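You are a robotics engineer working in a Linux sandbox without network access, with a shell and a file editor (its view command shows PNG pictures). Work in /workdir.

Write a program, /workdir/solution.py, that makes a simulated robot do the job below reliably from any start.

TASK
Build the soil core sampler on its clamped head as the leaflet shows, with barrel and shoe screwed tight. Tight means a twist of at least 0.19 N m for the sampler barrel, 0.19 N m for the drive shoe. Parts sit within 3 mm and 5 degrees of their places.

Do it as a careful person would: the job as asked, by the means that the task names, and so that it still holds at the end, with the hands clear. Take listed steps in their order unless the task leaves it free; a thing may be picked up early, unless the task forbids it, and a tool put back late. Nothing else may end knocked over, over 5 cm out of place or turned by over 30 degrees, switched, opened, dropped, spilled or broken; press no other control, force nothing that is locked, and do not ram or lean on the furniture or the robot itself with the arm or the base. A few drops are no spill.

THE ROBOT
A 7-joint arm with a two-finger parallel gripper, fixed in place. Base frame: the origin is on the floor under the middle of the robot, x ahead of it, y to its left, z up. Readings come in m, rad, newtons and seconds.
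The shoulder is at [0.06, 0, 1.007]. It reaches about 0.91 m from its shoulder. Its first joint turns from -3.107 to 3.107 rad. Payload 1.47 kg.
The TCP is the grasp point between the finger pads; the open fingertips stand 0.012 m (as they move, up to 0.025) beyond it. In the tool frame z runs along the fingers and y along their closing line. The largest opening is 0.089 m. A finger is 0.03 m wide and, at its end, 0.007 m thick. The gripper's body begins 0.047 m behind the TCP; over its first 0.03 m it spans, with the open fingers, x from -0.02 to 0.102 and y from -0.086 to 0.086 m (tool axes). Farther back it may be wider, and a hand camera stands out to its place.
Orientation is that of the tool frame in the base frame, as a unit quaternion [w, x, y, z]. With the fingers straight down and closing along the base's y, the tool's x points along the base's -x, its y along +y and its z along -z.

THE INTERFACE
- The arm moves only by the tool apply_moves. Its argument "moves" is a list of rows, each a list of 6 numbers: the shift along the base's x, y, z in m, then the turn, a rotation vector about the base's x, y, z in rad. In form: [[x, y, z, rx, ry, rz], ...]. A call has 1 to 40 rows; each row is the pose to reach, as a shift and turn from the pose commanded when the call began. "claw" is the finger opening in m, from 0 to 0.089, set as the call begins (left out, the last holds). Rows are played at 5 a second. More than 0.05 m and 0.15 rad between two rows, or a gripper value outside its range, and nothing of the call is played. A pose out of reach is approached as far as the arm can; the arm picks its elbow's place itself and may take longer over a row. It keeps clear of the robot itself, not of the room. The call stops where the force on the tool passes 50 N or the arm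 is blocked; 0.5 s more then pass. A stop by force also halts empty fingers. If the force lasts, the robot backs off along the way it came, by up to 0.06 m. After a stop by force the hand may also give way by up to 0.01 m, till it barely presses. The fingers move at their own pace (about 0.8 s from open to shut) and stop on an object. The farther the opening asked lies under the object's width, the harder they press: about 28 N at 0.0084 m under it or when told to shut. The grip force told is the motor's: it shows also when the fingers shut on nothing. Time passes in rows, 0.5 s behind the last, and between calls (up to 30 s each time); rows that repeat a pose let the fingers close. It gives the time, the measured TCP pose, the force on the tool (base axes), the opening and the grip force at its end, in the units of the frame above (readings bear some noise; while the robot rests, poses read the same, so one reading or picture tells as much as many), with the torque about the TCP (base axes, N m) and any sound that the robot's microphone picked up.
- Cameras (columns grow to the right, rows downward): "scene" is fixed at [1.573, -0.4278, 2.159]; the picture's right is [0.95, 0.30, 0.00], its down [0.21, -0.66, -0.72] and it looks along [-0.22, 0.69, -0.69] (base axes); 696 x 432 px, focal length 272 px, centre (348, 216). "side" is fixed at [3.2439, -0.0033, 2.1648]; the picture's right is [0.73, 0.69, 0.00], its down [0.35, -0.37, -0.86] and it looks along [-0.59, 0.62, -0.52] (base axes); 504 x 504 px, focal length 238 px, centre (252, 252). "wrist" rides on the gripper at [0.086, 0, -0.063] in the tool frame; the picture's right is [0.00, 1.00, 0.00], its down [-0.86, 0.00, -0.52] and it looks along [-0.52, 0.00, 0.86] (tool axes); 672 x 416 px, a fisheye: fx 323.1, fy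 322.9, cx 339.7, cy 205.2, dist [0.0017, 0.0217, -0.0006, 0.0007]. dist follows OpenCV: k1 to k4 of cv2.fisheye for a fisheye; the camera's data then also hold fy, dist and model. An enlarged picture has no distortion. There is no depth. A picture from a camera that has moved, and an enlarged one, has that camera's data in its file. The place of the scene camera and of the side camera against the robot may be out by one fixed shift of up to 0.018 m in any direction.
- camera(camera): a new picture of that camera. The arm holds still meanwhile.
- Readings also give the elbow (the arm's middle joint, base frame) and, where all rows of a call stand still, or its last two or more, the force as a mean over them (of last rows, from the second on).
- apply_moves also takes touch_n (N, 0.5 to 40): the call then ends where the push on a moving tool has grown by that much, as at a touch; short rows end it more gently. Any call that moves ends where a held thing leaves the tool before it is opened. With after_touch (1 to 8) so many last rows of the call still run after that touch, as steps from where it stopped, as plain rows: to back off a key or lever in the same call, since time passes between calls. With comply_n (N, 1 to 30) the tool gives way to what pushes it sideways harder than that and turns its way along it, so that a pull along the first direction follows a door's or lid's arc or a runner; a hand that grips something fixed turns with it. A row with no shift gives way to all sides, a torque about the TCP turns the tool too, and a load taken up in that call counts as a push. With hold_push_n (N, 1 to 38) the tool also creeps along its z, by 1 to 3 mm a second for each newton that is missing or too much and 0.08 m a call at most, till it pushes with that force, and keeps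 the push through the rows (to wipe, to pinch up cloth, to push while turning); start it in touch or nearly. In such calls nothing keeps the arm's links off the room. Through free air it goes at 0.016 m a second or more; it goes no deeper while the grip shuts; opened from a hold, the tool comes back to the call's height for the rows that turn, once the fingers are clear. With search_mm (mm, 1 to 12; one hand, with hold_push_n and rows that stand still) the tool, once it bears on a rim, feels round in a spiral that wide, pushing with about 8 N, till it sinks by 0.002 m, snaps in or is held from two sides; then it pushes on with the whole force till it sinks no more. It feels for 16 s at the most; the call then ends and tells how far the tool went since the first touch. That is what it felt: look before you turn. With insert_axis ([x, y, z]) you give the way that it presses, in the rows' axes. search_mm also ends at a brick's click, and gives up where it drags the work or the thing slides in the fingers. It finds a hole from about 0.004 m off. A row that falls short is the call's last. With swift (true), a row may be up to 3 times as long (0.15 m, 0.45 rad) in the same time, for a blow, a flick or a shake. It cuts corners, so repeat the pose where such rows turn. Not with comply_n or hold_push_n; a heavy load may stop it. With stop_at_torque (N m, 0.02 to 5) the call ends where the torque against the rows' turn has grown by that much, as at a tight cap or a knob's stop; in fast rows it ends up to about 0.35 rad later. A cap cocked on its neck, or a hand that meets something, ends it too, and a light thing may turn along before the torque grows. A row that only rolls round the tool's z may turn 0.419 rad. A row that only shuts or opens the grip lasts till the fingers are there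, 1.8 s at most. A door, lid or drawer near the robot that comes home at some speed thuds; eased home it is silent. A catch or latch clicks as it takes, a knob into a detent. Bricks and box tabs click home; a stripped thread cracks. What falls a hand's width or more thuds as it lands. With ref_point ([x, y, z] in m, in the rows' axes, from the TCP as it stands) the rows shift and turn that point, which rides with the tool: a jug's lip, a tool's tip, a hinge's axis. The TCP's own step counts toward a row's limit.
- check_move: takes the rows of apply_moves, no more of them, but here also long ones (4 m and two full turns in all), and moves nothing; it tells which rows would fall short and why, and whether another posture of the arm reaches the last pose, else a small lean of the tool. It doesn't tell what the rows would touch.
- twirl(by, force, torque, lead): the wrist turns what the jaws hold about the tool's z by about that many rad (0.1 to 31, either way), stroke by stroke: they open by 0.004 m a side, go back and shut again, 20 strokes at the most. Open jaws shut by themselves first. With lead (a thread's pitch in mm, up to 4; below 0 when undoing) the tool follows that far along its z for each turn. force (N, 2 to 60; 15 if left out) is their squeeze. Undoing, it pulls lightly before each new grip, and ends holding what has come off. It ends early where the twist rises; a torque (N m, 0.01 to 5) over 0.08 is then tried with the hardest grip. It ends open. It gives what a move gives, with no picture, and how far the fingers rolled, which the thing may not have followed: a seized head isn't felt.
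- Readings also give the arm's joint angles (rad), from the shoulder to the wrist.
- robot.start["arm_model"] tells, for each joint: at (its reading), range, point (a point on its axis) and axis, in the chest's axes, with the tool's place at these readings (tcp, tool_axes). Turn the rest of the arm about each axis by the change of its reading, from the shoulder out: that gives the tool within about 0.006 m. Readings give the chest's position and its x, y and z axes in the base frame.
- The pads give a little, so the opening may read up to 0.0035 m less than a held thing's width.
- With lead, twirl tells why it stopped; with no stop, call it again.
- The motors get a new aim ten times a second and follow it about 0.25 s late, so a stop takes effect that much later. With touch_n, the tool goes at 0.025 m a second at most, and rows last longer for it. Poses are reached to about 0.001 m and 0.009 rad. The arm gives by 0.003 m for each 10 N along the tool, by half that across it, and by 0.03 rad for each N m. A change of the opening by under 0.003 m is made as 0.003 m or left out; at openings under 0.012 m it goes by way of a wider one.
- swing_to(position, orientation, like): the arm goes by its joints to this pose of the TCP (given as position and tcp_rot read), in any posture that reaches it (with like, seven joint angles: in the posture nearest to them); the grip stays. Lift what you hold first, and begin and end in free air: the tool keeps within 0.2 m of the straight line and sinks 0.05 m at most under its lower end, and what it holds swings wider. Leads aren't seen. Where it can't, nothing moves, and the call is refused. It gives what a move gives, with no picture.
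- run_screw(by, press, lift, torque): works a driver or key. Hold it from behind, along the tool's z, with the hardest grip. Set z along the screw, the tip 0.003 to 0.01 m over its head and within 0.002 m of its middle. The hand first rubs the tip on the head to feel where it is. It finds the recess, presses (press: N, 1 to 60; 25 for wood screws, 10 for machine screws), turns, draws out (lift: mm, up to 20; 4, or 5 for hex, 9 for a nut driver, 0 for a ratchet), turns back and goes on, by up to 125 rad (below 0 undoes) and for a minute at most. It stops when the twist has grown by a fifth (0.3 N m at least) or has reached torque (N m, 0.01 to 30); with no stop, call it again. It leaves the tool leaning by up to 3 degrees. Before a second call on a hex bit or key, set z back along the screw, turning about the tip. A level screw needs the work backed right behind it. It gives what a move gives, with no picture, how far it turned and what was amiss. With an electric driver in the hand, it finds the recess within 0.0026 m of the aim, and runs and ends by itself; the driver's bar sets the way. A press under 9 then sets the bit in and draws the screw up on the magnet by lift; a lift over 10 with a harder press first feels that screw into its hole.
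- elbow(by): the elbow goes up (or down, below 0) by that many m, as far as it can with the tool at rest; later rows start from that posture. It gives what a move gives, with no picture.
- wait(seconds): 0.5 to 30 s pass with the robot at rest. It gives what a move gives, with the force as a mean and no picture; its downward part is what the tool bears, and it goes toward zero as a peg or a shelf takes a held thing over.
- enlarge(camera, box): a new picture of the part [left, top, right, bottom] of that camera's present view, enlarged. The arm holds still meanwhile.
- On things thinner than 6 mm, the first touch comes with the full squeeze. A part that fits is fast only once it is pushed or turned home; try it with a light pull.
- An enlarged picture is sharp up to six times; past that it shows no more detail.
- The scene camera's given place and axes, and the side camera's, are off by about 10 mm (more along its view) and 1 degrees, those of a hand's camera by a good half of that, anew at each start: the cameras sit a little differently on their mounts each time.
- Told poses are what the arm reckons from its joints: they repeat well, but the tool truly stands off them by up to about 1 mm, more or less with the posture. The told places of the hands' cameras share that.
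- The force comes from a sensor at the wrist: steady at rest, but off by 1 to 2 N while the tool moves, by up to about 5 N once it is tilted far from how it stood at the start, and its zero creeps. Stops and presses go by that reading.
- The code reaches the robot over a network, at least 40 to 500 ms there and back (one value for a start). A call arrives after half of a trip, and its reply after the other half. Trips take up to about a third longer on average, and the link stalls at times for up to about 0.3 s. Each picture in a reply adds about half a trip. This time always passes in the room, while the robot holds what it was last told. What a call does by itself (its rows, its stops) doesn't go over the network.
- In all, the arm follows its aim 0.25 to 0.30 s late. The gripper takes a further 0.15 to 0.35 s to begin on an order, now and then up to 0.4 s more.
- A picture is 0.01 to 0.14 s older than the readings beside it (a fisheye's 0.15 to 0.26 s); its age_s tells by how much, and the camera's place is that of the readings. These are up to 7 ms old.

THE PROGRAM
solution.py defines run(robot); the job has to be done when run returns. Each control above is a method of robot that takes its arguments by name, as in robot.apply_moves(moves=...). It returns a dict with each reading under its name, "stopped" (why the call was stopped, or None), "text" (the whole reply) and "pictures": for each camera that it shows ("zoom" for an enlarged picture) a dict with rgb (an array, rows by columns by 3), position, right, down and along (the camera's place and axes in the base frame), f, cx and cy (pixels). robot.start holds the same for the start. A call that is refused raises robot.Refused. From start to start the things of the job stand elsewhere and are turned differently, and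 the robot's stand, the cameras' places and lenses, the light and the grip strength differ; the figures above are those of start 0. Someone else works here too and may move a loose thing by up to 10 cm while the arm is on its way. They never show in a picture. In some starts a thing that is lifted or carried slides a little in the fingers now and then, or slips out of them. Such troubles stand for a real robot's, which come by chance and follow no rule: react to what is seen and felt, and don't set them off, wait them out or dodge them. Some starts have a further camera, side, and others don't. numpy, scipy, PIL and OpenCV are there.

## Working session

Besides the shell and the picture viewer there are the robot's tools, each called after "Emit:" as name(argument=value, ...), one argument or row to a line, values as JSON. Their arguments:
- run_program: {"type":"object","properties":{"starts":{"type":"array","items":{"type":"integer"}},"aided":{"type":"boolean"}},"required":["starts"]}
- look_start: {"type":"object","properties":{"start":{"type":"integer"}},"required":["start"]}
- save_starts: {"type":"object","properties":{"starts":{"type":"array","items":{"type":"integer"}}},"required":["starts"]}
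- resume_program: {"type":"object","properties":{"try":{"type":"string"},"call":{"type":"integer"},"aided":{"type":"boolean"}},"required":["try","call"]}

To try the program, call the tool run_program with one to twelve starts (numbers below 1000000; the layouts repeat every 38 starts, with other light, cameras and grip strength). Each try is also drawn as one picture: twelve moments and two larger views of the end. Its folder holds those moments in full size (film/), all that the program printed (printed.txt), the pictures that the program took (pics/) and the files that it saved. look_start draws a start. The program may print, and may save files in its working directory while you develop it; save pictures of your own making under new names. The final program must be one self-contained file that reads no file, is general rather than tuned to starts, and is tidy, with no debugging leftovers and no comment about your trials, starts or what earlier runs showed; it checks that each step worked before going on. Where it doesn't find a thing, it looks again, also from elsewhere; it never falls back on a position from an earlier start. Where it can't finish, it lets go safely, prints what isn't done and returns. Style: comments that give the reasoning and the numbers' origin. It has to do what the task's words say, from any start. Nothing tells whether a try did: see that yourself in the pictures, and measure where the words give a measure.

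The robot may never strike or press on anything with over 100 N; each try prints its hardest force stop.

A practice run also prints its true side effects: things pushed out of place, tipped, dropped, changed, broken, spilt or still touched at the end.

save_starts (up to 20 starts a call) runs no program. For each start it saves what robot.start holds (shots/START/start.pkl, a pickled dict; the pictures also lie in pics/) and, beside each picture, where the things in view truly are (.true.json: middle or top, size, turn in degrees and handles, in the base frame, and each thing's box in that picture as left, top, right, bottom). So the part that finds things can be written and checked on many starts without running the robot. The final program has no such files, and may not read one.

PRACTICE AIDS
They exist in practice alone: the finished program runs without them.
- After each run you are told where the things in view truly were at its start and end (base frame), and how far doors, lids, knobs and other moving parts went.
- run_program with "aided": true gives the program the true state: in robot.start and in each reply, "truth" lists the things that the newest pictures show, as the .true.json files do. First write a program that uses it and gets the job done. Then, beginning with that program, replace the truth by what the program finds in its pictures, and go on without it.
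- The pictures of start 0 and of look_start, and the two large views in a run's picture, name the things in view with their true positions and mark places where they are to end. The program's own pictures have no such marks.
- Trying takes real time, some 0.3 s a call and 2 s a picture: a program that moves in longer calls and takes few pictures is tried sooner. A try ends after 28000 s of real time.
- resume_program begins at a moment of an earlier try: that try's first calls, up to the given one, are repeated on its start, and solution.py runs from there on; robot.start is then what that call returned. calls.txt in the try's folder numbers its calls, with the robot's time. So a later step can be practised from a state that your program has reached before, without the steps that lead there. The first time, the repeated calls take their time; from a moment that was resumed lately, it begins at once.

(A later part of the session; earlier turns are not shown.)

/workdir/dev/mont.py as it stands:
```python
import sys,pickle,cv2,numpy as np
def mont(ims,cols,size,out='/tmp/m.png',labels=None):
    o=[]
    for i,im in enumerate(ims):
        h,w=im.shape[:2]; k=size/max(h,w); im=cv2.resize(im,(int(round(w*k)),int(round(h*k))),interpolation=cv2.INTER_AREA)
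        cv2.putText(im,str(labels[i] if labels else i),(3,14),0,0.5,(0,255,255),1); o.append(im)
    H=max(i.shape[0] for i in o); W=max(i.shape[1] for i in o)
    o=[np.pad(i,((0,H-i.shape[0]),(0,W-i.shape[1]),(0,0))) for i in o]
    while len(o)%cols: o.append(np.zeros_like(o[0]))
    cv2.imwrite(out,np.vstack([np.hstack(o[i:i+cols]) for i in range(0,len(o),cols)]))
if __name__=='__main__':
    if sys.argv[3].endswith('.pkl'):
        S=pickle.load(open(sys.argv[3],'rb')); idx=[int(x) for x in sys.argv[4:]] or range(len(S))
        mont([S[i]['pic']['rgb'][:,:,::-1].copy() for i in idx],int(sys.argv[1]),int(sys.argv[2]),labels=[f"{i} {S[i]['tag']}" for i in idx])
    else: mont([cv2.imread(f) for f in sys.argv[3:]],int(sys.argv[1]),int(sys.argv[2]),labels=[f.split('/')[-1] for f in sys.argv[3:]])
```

```bash
cd /workdir && cat src/j_bench.py src/k_job.py
```

```text
class Bench:
    """What is known of the workplace, the looks that keep it up to date, and safe ways through it."""

    def __init__(self, arm):
        self.arm = arm
        self.head = self.scene = None
        self.clamp = []
        self.loose = {}  # parts on the table and their poses
        self.fitted = {}  # parts on the head and their poses
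        self.carried = None  # the part in the hand
        self.held = None  # its pose in the tool frame

    def bodies(self, without=None):
        """The head and the parts that are at rest."""
        poses = {**self.loose, **self.fitted}
        return [Turned(HEAD, self.head)] + [Turned(p.shape, pose) for p, pose in poses.items() if p is not without]

    def planner(self, without=None):
        return Planner(self.arm.chain, self.scene.solids + self.clamp + self.bodies(without))

    def in_hand(self):
        return self.held.out_of(self.arm.p, self.arm.R)

    def check_grip(self):
        """Fingers that lose their part close further."""
        if self.carried and abs(self.arm.width - self.carried.width) > 4 * MM:
            self.carried = None
            raise Setback("it has left the fingers")

    def travel(self, goal):
        """Swing to the posture by a way that is clear, for the carried part too."""
        arm, planner = self.arm, self.planner()
        points, margins = hand_points(round(arm.width, 3))
        if self.carried:
            corners = Turned(self.carried.shape, self.held).corners()
            points, margins = np.vstack([points, corners]), np.r_[margins, np.zeros(len(corners))]
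        for _ in range(4):
            if planner.gaps(arm.p[None], arm.R[None], points, margins).min() < 3 * MM:
                arm.shift(0.02 * UP)
        route = planner.route(arm.q, goal, (points, margins))
        if route is None:
            raise Setback("no way there is clear")
        for q in route:
            arm.swing(q)
            self.check_grip()
            if arm.stopped:
                raise Setback(f"the arm was stopped: {arm.stopped}")

    def travel_to(self, p, R, near=None):
        q, reached = self.arm.chain.solve(p[None], R[None], None if near is None else near[None])
        if not reached[0]:
            raise Setback("that is out of reach")
        self.travel(q[0])

    def station(self, azimuth, radius):
        """The posture in which the camera looks straight down from 0.41 m, above both leaflets."""
        R = tool_axes(azimuth + np.pi, Arm.EYE_TILT)
        eye = np.r_[self.arm.chain.shoulder[:2], TABLE + 0.41] + min(radius, 0.74) * level(azimuth)
        return self.arm.chain.solve((eye - R @ Arm.EYE)[None], R[None])[0][0]

    def stations(self):
        """Places to look from: three round the head, then others for what those miss."""
        out = (self.head.middle - self.arm.chain.shoulder)[:2]
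        offsets = [(0.3, -0.04), (-0.3, -0.04), (0.0, 0.08), (0.55, -0.12), (0.0, -0.18), (-0.55, -0.12), (-0.5, 0.1)]
        return [self.station(azimuth_of(out) + aside, np.linalg.norm(out) + farther) for aside, farther in offsets]

    def close_view(self, shape, pose, spare=0.008):
        """An enlarged view of the shape that knows what may stand in its way."""
        view = self.arm.close_view(pose.middle, np.hypot(shape.radius, shape.half) + spare)
        others = self.clamp[:2] + [body for body in self.bodies() if body.shape is not shape]
        if self.carried and self.carried.shape is not shape:
            others.append(Turned(self.carried.shape, self.in_hand()))
        view.covers = [other for other in others if other.gap(pose.middle) < 0.09]
        return view

    def find_head(self):
        """Look over the table from where the hand is, then to both sides, until the head shows."""
        arm = self.arm
        start = azimuth_of(arm.p - arm.chain.shoulder)
        arm.shift(UP * max(0.0, TABLE + 0.40 - arm.p[2]), step=0.03, claw=0.089)
        for radius, aside in grid([0.6, 0.45], [0.0, 0.55, -0.55, 1.1, -1.1]):
            try:
                arm.swing(self.station(start + aside, radius))
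                view = arm.wide_view()
                masks = sort_colours(view)
            except Setback:
                continue
            for guess in guess_head(view, masks)[:2]:
                sighting = sight_head(arm.close_view(guess.middle, 0.04), guess, 6 * MM)
                if sighting:
                    arm.mount, self.head = solve_mount([sighting], guess, arm.mount)
                    return sighting
        raise Setback("the clamped head is nowhere to be seen")

    def calibrate(self, sighting):
        """Find the camera's true place on the hand from views of the head.

        Turning the hand tells the camera's offset from the head's, and views from
        near and far, left and right, tell its tilt from its shift.
        """
        arm, sightings, sights = self.arm, [sighting], []
        for q in self.stations()[:3]:
            arm.swing(q)
            view = arm.wide_view()
            sights.append((view, sort_colours(view)))
        self.scene = Scene(sights, self.head.middle, [])
        yaw = azimuth_of(arm.chain.shoulder - self.head.middle)
        # (Turn of the hand, the head's place in the tool frame.) The fingertips stay above the liner's top.
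        for twist, place in [(0.0, (0, 0, 140)), (0.0, (40, 70, 95)), (0.0, (40, -70, 95)), (0.0, (-45, 0, 85)),
                             (2.1, (0, 0, 85)), (-2.1, (0, 0, 85))]:
            R = tool_axes(yaw + twist)
            try:
                self.travel_to(self.head.middle - R @ place * MM, R)
            except Setback:
                continue
            arm.rows(np.zeros((1, 6)))  # to let the hand come to rest
            reach = 16 * MM if len(sightings) < 3 else 8 * MM
            sighting = sight_head(arm.close_view(self.head.middle, 0.028 + reach), self.head, reach)
            if sighting:
                sightings.append(sighting)
                arm.mount, self.head = solve_mount(sightings, self.head, arm.mount)
        if len(sightings) < 5:
            raise Setback("the head shows too poorly to check the camera by")

    def spot(self, part, view, masks, slopes):
        """The pose of a part that shows in this wide view, checked in an enlarged one, or None."""
        for guess in guess_part(part, view, masks, slopes)[:3]:
            pose, support = fit_either_way(part.shape, self.close_view(part.shape, guess, 0.012), guess)
            if support > SURE:
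                return pose
        return None

    def survey(self, wanted):
        """Look at the whole table afresh. Any loose part may have been moved since the last time."""
        before, self.loose, sights = self.loose, {}, []
        # The big parts first, so that a small one isn't seen into them.
        missing = [part for part in (BARREL, SHOE, LINER, PISTON, CATCHER) if part not in self.fitted]
        stations = self.stations()
        # What isn't found lying as usual from the first three is looked for in every way and from everywhere.
        for i, q in enumerate(stations[:3] + stations[2::-1] + stations[3:]):
            if i >= 3 and wanted not in missing:
                break
            self.loose, known = {**before, **self.loose}, self.loose
            try:
                self.travel(q)
            finally:
                self.loose = known
            view = self.arm.wide_view()
            masks = sort_colours(view)
            sights.append((view, masks))
            for part in list(missing):
                for body in self.bodies():
                    view.hide(body.corners(MM))
                if part in before and is_still_there(part, view, masks, before[part]):
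                    self.loose[part] = before[part]
                elif pose := self.spot(part, view, masks, part.slopes[:1] if i < 3 else part.slopes):
                    self.loose[part] = pose
                if part in self.loose:
                    missing.remove(part)
        if not self.clamp:
            self.clamp = clamp_solids(self.head, clamp_yaw(sights, self.head))
        # A part that wasn't recognised is among the scene's things of unknown form.
        self.scene = Scene(sights, self.head.middle, self.clamp + self.bodies())

    def look_on_table(self, part):
        """Measure a loose part from close by."""
        guess = self.loose[part]
        pose, support = fit_on_table(part.shape, self.close_view(part.shape, guess), guess, 4 * MM)
        if support < SURE:
            raise Setback("it isn't where it was")
        self.loose[part] = pose
        return pose

    def look_in_hand(self):
        """Measure how the carried part sits in the fingers. It can slide and swivel between their pads."""
        self.check_grip()
        shape, arm = self.carried.shape, self.arm
        view = self.close_view(shape, self.in_hand(), 0.012)
        guess, (x, y, z) = self.in_hand(), arm.R.T
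        free = ways([MM * x, 0.3 * MM * y, MM * z], [0.005 * x, 0.03 * y, 0.005 * z])
        pose, support = view.fit(shape, guess, free)
        if support < 0.8:
            shifts = grid(span(0.012, MM), [0.0], span(0.016, MM)) @ arm.R.T
            guess, _ = view.search(shape, [guess.moved(0.0, a * y) for a in span(0.6, 0.06)], shifts, MM)
            pose, support = max((pose, support), view.fit(shape, guess, free), key=lambda fit: fit[1])
        if support < 0.5:
            raise Setback("it can't be made out in the fingers")
        self.held = pose.into(arm.p, arm.R)

    def look_at_stack(self):
        """Measure the axis again in the arm's present posture, which shifts it by up to a millimetre."""
        top = self.bodies()[-1] if self.fitted else self.bodies()[0]
        view = self.close_view(top.shape, top.pose, 0.004)
        pose, support = view.fit(top.shape, top.pose, ways(np.diag([1.0, 1.0, 0.1]) * MM), 1.5 * MM)
        return pose if support > SURE else top.pose

    def look_on_head(self, part):
        """Measure a part on the head's axis, anywhere from its seat to its entry. Returns its pose or None."""
        guess = standing(part, self.head, part.rest)
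        view = self.close_view(part.shape, guess.moved(0.004 * UP))
        free = ways(np.diag([0.4, 0.4, 2.0]) * MM, 0.02 * np.eye(3)[:2])
        heights = np.arange(part.seat - part.rest - MM, part.entry - part.rest + 3 * MM, 0.7 * MM)
        shifts = grid(span(0.7 * MM, 0.7 * MM), span(0.7 * MM, 0.7 * MM), heights)
        pose, support = view.fit(part.shape, view.search(part.shape, [guess], shifts, 0.7 * MM)[0], free)
        return pose if support > SURE else None


TWIST = 0.30  # N m: half as much again as the 0.19 asked for
PUSH = 10.0  # N: a third of what makes a part slide in the grip


class Job:
    """The handling of the parts."""

    def __init__(self, robot):
        self.arm = Arm(robot)
        self.bench = Bench(self.arm)

    def pose_for(self, held, pose):
        """The tool's pose, turned least from the present one, that has the held part at the pose."""
        axis = self.arm.R @ held.axis
        R = turn(unit(np.cross(axis, pose.axis) + 1e-12) * angle_between(axis, pose.axis)) @ self.arm.R
        return pose.middle - R @ held.middle, R

    def reach_for(self, stance):
        """Go to hover behind the stance, then look before moving in."""
        self.bench.travel_to(stance.p - HOVER * stance.R[:, 2], stance.R, stance.q)

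    def move_in(self, p, R):
        """Slide the open fingers round a part, stopping if they touch anything."""
        arm = self.arm
        arm.go(p - 0.8 * HOVER * R[:, 2], R)
        arm.go(p, R, step=5 * MM, touch_n=4.0)
        if arm.stopped:
            raise Setback("the fingers met something")
        arm.settle(p, R)

    def back_out(self):
        self.arm.shift(-HOVER * self.arm.R[:, 2], step=0.012)

    def pick(self, part, held, stance):
        arm, bench = self.arm, self.bench
        arm.claw(part.opening)
        self.reach_for(stance)
        self.move_in(*self.pose_for(held, bench.look_on_table(part)))
        pose = bench.look_on_table(part)
        p, R = self.pose_for(held, pose)
        if np.linalg.norm(p - arm.p) > 0.7 * MM:
            arm.settle(p, R)
        arm.claw(part.width - 0.01)
        # The pads centre the part between them and set it square.
        held = bench.loose.pop(part).into(arm.p, arm.R)
        bench.carried, bench.held = part, Pose(held.middle * [1, 0, 1], held.axis * [1, 0, 1])
        bench.check_grip()
        arm.shift(0.03 * UP, step=0.008)
        bench.look_in_hand()

    def carry(self, stances, rise):
        """Bring the part to hang over the first of the stances that the arm gets to."""
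        arm, trouble = self.arm, Setback("there is no room to set it down")
        for stance in sorted(stances, key=lambda s: s.cost + 0.05 * np.abs(s.q - arm.q).sum())[:4]:
            try:
                return self.bench.travel_to(stance.p + rise * UP, stance.R, stance.q)
            except Setback as why:
                trouble = why
                if not self.bench.carried or arm.stopped:
                    break
        raise trouble

    def line_up(self, pose):
        """Bring the carried part to the pose, looking again until it has kept still in the fingers."""
        arm, bench = self.arm, self.bench
        for _ in range(4):
            p, R = self.pose_for(bench.held, pose)
            arm.go(p, R, step=0.01)
            arm.settle(p, R)
            bench.look_in_hand()
            now = bench.in_hand()
            if np.linalg.norm(now.middle - pose.middle) < 0.5 * MM and angle_between(now.axis, pose.axis) < 0.015:
                return

    def let_go(self):
        """Open the fingers and draw them back. The arm first gives up its push, 0.3 mm for each newton."""
        arm, bench = self.arm, self.bench
        if arm.force[2] > 4:
            arm.shift(UP * 0.3 * MM * (arm.force[2] - 2))
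        part, pose, bench.carried = bench.carried, bench.in_hand(), None
        arm.claw(part.opening)
        self.back_out()
        return pose

    def put_down(self, pose):
        arm, bench, part = self.arm, self.bench, self.bench.carried
        self.carry(bench.planner().handlings(part, bench.held, pose), 0.03)
        bench.look_in_hand()
        arm.go(*self.pose_for(bench.held, pose.moved(8 * MM * UP)), step=0.01)
        arm.shift(-0.012 * UP, step=MM, touch_n=2.5)
        bench.check_grip()
        bench.loose[part] = self.let_go()

    def put_on(self):
        """Set the carried part on the head, or on what is built on it, and push it down."""
        arm, bench, part = self.arm, self.bench, self.bench.carried
        stances = bench.planner().fittings(part, bench.held, bench.head)
        self.carry(stances, part.entry + LOOK - part.stays)
        bench.look_in_hand()
        axis = bench.look_at_stack()
        self.line_up(standing(part, axis, part.entry + 4 * MM))

        def foot():
            return bench.in_hand().at(-part.shape.half)[2]

        for search in ({}, {}, {"search_mm": 3.0}, {"search_mm": 5.0}):
            if not search:
                arm.shift(UP * (part.rest - MM - foot()), step=2 * MM, touch_n=4.0)
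                bench.check_grip()
            arm.rows(np.zeros((8, 6)), hold_push_n=PUSH, insert_axis=[0.0, 0.0, -1.0], **search)
            bench.check_grip()
            if foot() < part.stays + 2 * MM:
                bench.fitted[part] = self.let_go()
                return
        arm.shift(UP * (part.entry + LOOK - foot()), step=0.01)
        raise Setback("it doesn't go on")

    def bring(self, part):
        """Take the part to the head, or to a better place on the table if it can't be fitted from where it is."""
        bench, fittings = self.bench, {}
        planner, pose = bench.planner(part), bench.loose[part]
        direct = planner.direct(part, pose, bench.head, fittings)
        # Plain cases cost up to 3. Above 5 the fingers pass within a millimetre or two of something.
        if not direct or direct[0] > 5:
            detour = planner.two_step(part, pose, bench.head, bench.scene.spots, fittings)
            if detour and (not direct or detour[0] + 1 < direct[0]):
                self.pick(part, *detour[1:3])
                return self.put_down(detour[3])
        if not direct:
            raise Setback("the fingers can't get at it")
        self.pick(part, *direct[1:])
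        self.put_on()

    def stance_above(self, p, opening, part):
        """A stance with the fingers straight down at this place."""
        R = np.array([tool_axes(yaw) for yaw in np.arange(12) * np.pi / 6])
        stances = self.bench.planner(part).stances(np.tile(p, (12, 1)), R, hand_points(opening), room=0.0)
        if not stances:
            raise Setback("there is no room above it")
        return stances[0]

    def press_home(self, part):
        """Push on the part's top with the fingertips, which stand just inside its rim."""
        arm, pose = self.arm, self.bench.fitted[part]
        opening = max(part.width - 0.012, 0.014)
        stance = self.stance_above(pose.at(part.shape.half) + (fingertip(opening) + 4 * MM) * UP, opening, part)
        self.reach_for(stance)
        arm.go(stance.p, stance.R, step=0.012, claw=opening)
        arm.settle(stance.p, stance.R)
        arm.shift(-0.012 * UP, step=2 * MM, touch_n=4.0)
        arm.rows(np.zeros((12, 6)), hold_push_n=25.0)
        self.back_out()
        arm.claw(part.opening)

    def screw(self, part):
        """Turn the part down from above. True if it ended against the full twist."""
        arm, pose = self.arm, self.bench.fitted[part]
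        height, depth = part.grips[0] if part is SHOE else (0.06, 0.012)
        p = pose.at(height - part.shape.half) + (fingertip(part.width) - depth) * UP
        stance = self.stance_above(p, part.opening + 0.01, part)
        self.reach_for(stance)
        p[:2] = self.bench.look_at_stack().middle[:2]
        self.move_in(p, stance.R)
        # The threads have a pitch of 2 mm and take three turns.
        for _ in range(6):
            arm.read(arm.call("twirl", by=2 * np.pi, force=15.0, torque=TWIST, lead=2.0))
            if arm.stopped:
                break
            arm.settle(np.r_[p[:2], arm.p[2]], stance.R)
        tight = "torque" in (arm.stopped or "")
        self.back_out()
        return tight

    def drive_home(self, part):
        """Bring a part that is on the head to its seat, and see that it is there."""
        bench, tight = self.bench, not part.screwed
        for _ in range(4):
            pose = bench.look_on_head(part)
            if pose is None:
                del bench.fitted[part]
                raise Setback("it isn't on the head")
            bench.fitted[part] = pose
            if tight and pose.at(-part.shape.half)[2] < part.seat + 1.3 * MM and angle_between(pose.axis, UP) < 0.05:
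                bench.fitted[part] = standing(part, pose, part.seat)
                return
            if part.screwed:
                tight = self.screw(part)
            else:
                self.press_home(part)
        raise Setback("it doesn't reach its seat")

    def make_safe(self):
        """After a setback: put down what is still in the hand, and get the fingers clear."""
        arm, bench = self.arm, self.bench
        if bench.carried:
            part = bench.carried
            try:
                plan = bench.planner().two_step(part, None, bench.head, bench.scene.spots, {}, bench.held)
                if plan:
                    return self.put_down(plan[3])
            except Setback as why:
                print(f"{part.name}: {why}")
        if bench.carried:
            arm.shift(UP * (TABLE - arm.p[2]), step=5 * MM, touch_n=4.0)
            bench.loose[part] = self.let_go()
        else:
            self.back_out()

    def fit(self, part):
        bench = self.bench
        for _ in range(10):
            try:
                if part not in bench.fitted:
                    bench.survey(part)
                    if part in bench.loose:
                        self.bring(part)
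                    else:
                        # It may have fallen into its place, or be hidden by what stands there.
                        bench.fitted[part] = standing(part, bench.head, part.rest)
                        self.reach_for(self.stance_above(bench.head.middle + (part.entry - TABLE) * UP, part.opening, part))
                if part in bench.fitted:
                    self.drive_home(part)
                    return True
            except Setback as why:
                print(f"{part.name}: {why}")
                self.make_safe()
        return False


def run(robot):
    job, left = Job(robot), list(PARTS)
    try:
        job.bench.calibrate(job.bench.find_head())
        while left and job.fit(left[0]):
            print(f"{left.pop(0).name}: in place")
        job.bench.travel(job.bench.stations()[0])
    except Setback as why:
        print(f"Stopped: {why}")
    if left:
        print("Not done:", ", ".join(part.name for part in left))
```

```bash
cd /workdir && cat dev/hooks.py dev/build.sh dev/lib.py; ls runs; cat /tmp/prof.py
```

```text
# ---------------- development hooks (never part of the final file) ----------------
import pickle as _pk, time as _tm, sys as _sys, traceback as _tb
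np.set_printoptions(precision=4, suppress=True, linewidth=220)
_L = open("log.txt", "w"); _S = {"t": 0, "truth": {}, "n": 0, "calls": 0, "fits": []}
def _log(*a):
    _L.write(f"[{_S['calls']:3d} {_S['t']:6.1f}] " + " ".join(str(x) for x in a) + "\n"); _L.flush()
_print = print
def print(*a): _print(f"[{_S['calls']}]", *a); _log("PRINT", *a)
def _who(k=2):
    f = _sys._getframe(k); out = []
    while f and len(out) < 3:
        n = f.f_code.co_name
        if n not in ("rows", "shift", "go", "call", "w", "picture", "close_view", "<listcomp>", "_call"): out.append(n)
        f = f.f_back
    return "<".join(out)
_call0 = Arm.call
def _call(self, control, **k):
    _S["calls"] += 1
    try: r = _call0(self, control, **k)
    except Setback as e:
        _log("REFUSED", control, _who(), e); raise
    _S["t"] = r.get("time_s", _S["t"])
    for t in r.get("truth") or []: _S["truth"][t["name"]] = t
    _S["now"] = {t["name"]: t for t in r.get("truth") or []}
    if control != "enlarge":
        o = {a: b for a, b in k.items() if a not in ("moves", "position", "orientation", "like")}
        if "moves" in k: o = dict(n=len(k["moves"]), d=(np.array(k["moves"][-1]) * 1e3).round(1).tolist(), **o)
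        ex = [l for l in r["text"].split("\n") if not l.startswith(("time_s", "position", "tcp_rot", "contact_force", "ft_torque", "width", "gripper_force", "joint angles", "elbow", "chest", "joints allow", "mean force", "truth"))]
        _log(control[:5], _who(), o, "p", r["position"], "F", r["contact_force"], "T", r["ft_torque"], "w", r["width"], *(["q", r["joint angles"]] if control == "swing_to" else []), *(ex or []))
    return r
Arm.call = _call
_pic0 = Arm.picture
def _pic(self, box):
    v = _pic0(self, box); _S["n"] += 1; v.n = _S["n"]; v.truth = _S["now"]; v.tool = (self.p.copy(), self.R.copy(), self.width); v.mount = self.mount.copy()
    return v
Arm.picture = _pic
_fit0 = View.fit
def _name(shape): return next((p.name for p in PARTS if p.shape is shape), "head")
def _fit(self, shape, pose, free, reach=1.0 * MM):
    r, s = _fit0(self, shape, pose, free, reach)
    t = getattr(self, "truth", {}).get(_name(shape))
    err = "" if t is None else f"true-err {((r.middle - t['centre']) * 1e3).round(1)} tilt {t['tilt']}"
    _log("fit", f"pic{getattr(self, 'n', 0)}", _who(), _name(shape), "sup %.2f" % s, r.middle, r.axis.round(3), "moved", ((r.middle - pose.middle) * 1e3).round(1), "n", len(self.outline(shape, r)[0]), err)
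    _S["fits"].append(dict(n=getattr(self, "n", 0), who=_who(), name=_name(shape), middle=r.middle, axis=r.axis, guess=(pose.middle, pose.axis), support=s, truth=t, tool=getattr(self, "tool", None),
        eye=self.eye, axes=self.axes, f=self.f, centre=self.centre, pixels=self.outline(shape, r)[1], free=np.array(free), covers=[(_name(c.shape), c.pose.middle, c.pose.axis) for c in self.covers if hasattr(c, "shape")]))
    return r, s
View.fit = _fit
_sm0 = solve_mount
def solve_mount(sightings, head, mount):
    m, h = _sm0(sightings, head, mount); res = []
    for v, px in sightings:
        v.set_mount(m); res.append(float(np.linalg.norm(v.project(h.at(RIM)) - px) * v.pixel_size(h.middle) * 1e3))
    _log("mount", (m * 1e3).round(1), "head", h.middle, "res", np.round(res, 2)); return m, h
def _wrap(cls, name, show):
    f0 = getattr(cls, name)
    def w(self, *a, **k):
        t0 = _tm.process_time(); r = f0(self, *a, **k); _log(name, show(self, a, r), "cpu %.1f" % (_tm.process_time() - t0)); return r
    setattr(cls, name, w)
def _sl(h): return f"slant {np.degrees(np.arctan2(-h.axis[0], -h.axis[2])):.1f} mid {(h.middle * 1e3).round(1)}"
_wrap(Planner, "direct", lambda s, a, r: a[0].name + (f" cost {r[0]:.1f} {_sl(r[1])} q {r[2].q.round(2)}" if r else " none"))
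_wrap(Planner, "two_step", lambda s, a, r: a[0].name + (f" cost {r[0]:.1f} {_sl(r[1])} to {r[3].middle} {r[3].axis}" if r else " none"))
_wrap(Bench, "look_in_hand", lambda s, a, r: _sl(s.held))
_wrap(Bench, "survey", lambda s, a, r: {p.name.split()[1]: x.middle.round(3).tolist() for p, x in s.loose.items()})
_run0 = run
def run(robot):
    try: _run0(robot)
    except Exception: _print(_tb.format_exc()[-900:]); _log(_tb.format_exc())
    finally:
        _pk.dump(_S["fits"], open("fits.pkl", "wb")); _print(f"t={_S['t']} calls={_S['calls']} pics={_S['n']} cpu={_tm.process_time():.0f}")
#!/bin/bash
# build.sh [extra.py ...] : solution.py = src + extras (dev only)
cd /workdir; cat src/*.py "$@" > solution.py; python3 -m pyflakes solution.py 2>/dev/null | head; python3 -m py_compile solution.py
import glob,pickle,sys,json,time
sys.path.insert(0,'/workdir/dev')
from mont import mont
exec(compile(''.join(open(f).read() for f in sorted(glob.glob('/workdir/src/*.py'))),'all','exec'))
np.set_printoptions(precision=4,suppress=True,linewidth=200)
def draw(v,shape,pose,im=None,col=(0,255,255),sp=2*MM):
    if im is None: im=(255*(v.rgb[:,:,::-1]/255)**0.75).astype('u1').copy()
    for u in v.outline(shape,pose,sp)[1]: cv2.circle(im,(int(round(u[0]*8)),int(round(u[1]*8))),10,col,-1,cv2.LINE_AA,3)
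    return im
003_start8
004_start8
005_start8
006_start8
007_start8
008_start8
009_start8
010_start8
011_start8
012_start8
013_start38
013_start40
013_start42
013_start43
013_start47
013_start52
013_start53
013_start56
013_start61
013_start66
013_start67
013_start71
014_start71
015_start52
exec(open('/workdir/dev/lib.py').read())
O=dict(
head=[(0,0),(22.5,0),(22.5,11.4,.5),(21.5,12.4,.5),(19,12.4),(19,22),(18.8,23,.5),(18,24,1),(16.1,24,1),(15.3,23.2,.5),(15.3,12),(4,12),(4,27.4,.7),(3,28.4,1),(0,28.4)],
piston=[(0,0),(12.3,0,1),(12.3,17,.5),(12.3,22,1),(10.3,24,1),(0,24)],
liner=[(12.8,0),(15,0,1),(15,79.5,1),(14.5,80,.5),(13.3,80,1),(12.8,79.5,.5)],
catcher=[(10,0),(12.2,0,1),(12.2,7.5),(15,7.5,1),(15,14.7,1),(14.2,15.5,1),(10.8,15.5,1),(10,14.7,.5)],
shoe=[(19,0),(23.4,0,1),(23.4,17,.5),(23,18.5,1),(14,38,1),(12,38,1),(11,37,.5),(11,25),(19,12)],
barrel=[(19.7,0,.5),(23,0,1),(23,12,.5),(23,40),(23.4,40),(23.4,65),(23,69,.5),(22,70,1),(19,70),(19,79,.5),(18,80,1),(16.1,80,1),(15.3,79.2,.5),(15.3,14),(19.7,13)])
S=pickle.load(open('runs/005_start8/shots.pkl','rb')); cal=np.load('/tmp/cal0.npy')[:6]; cal[2]=0.0082
P=dict(head=Pose([.4847,.2648,.77+.0142]),piston=Pose([.504,.152,.752]),liner=Pose([.272,.32,.78]),catcher=Pose([.316,.276,.7478]),shoe=Pose([.603,.186,.759]),barrel=Pose([.487,.419,.7634],level(np.radians(40))))
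D=[[s['tag'],View(s['pic'],cal),P[s['tag']]] for s in S]
S=pickle.load(open('runs/011_start8/shots.pkl','rb'))
for i,n,z in [(0,'barrel',.828),(5,'barrel',.822),(1,'barrel',.828),(4,'barrel',.822),(20,'shoe',.877),(25,'shoe',.871),(13,'catcher',.863)]: D.append([n,View(S[i]['pic'],cal),Pose([.4845,.265,z])])
D.append(['shoe',View(S[14]['pic'],cal),P['shoe']]); D.append(['catcher',View(S[7]['pic'],cal),P['catcher']])
S=pickle.load(open('runs/006_start8/shots.pkl','rb')); D.append(['piston',View(S[0]['pic'],cal),P['piston']]); D.append(['liner',View(S[8]['pic'],cal),P['liner']]); D.append(['liner',View(S[15]['pic'],cal),Pose([.4847,.265,.822])])
ims=[];lab=[]
for n in O:
    o=[list(c) for c in O[n]]; DD=[d for d in D if d[0]==n]
    for it in range(5):
        sh=Shape(o); acc={}
        for d in DD:
            v=d[1]
            if it==0:
                ax=[d[2]] if abs(d[2].axis[2])>.5 else [d[2].moved(0,UP*a) for a in span(.15,.03)]
                d[2],sc=v.search(sh,ax,grid(span(.004,.0005),span(.004,.0005),span(.003,.001)),.0005)
            p,sup=v.fit(sh,d[2],ways(np.eye(3)*.003,[UP*.03] if abs(d[2].axis[2])<.5 else []),0.7*MM); d[2]=p
            pts,px,nm,w=v.outline(sh,p,1*MM); off,tr=v.match(px,nm,0.6*MM/v.pixel_size(p.middle))
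            z=(pts-p.middle)@p.axis; rad=pts-p.middle-z[:,None]*p.axis; r=np.linalg.norm(rad,axis=1)
            Jr=((v.project(pts+rad/r[:,None]*1e-4)-px)*nm).sum(1)*10; Jz=((v.project(pts+p.axis*1e-4)-px)*nm).sum(1)*10
            for k,c in enumerate(o):
                if len(c)>2:
                    m=(abs(r/MM-c[0])<.01)&(abs((z+sh.half)/MM-c[1])<.01)
                    acc.setdefault(k,[]).append(np.c_[Jr,Jz,off,tr,np.full(len(tr),v.pixel_size(p.middle)/MM)][m])
            if it==4: ims.append(draw(v,sh,p)); lab.append(f'{n} {sup:.2f}'); print(p.middle,round(sup,2),end=';')
        rep=[]
        for k,A in acc.items():
            A=np.vstack(A); J=A[:,:2]*A[:,4:]; y=A[:,2]*A[:,4]; x=np.zeros(2)
            for _ in range(5):
                w=A[:,3]/(1+((y-J@x)/.15)**2); x=np.linalg.solve(J.T*w@J+np.eye(2)*2,J.T*w@y)
            o[k][0]+=x[0]
            if 0<o[k][1]<sh.height/MM-.01: o[k][1]+=x[1]
            rep.append(f'({o[k][0]:.2f},{o[k][1]:.2f} dz{x[1]:+.2f} s{np.mean((abs(y-J@x)<.2)*(A[:,3]>.4)):.2f})')
    print('\n'+n,' '.join(rep))
pickle.dump((ims,lab),open('/tmp/ims.pkl','wb'))
k=[0,9,11,13,14,17,19,20,21,23,24,25,27,28,29,30,31,33,35,36]
mont([ims[i] for i in k],5,336,labels=[lab[i] for i in k])
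```

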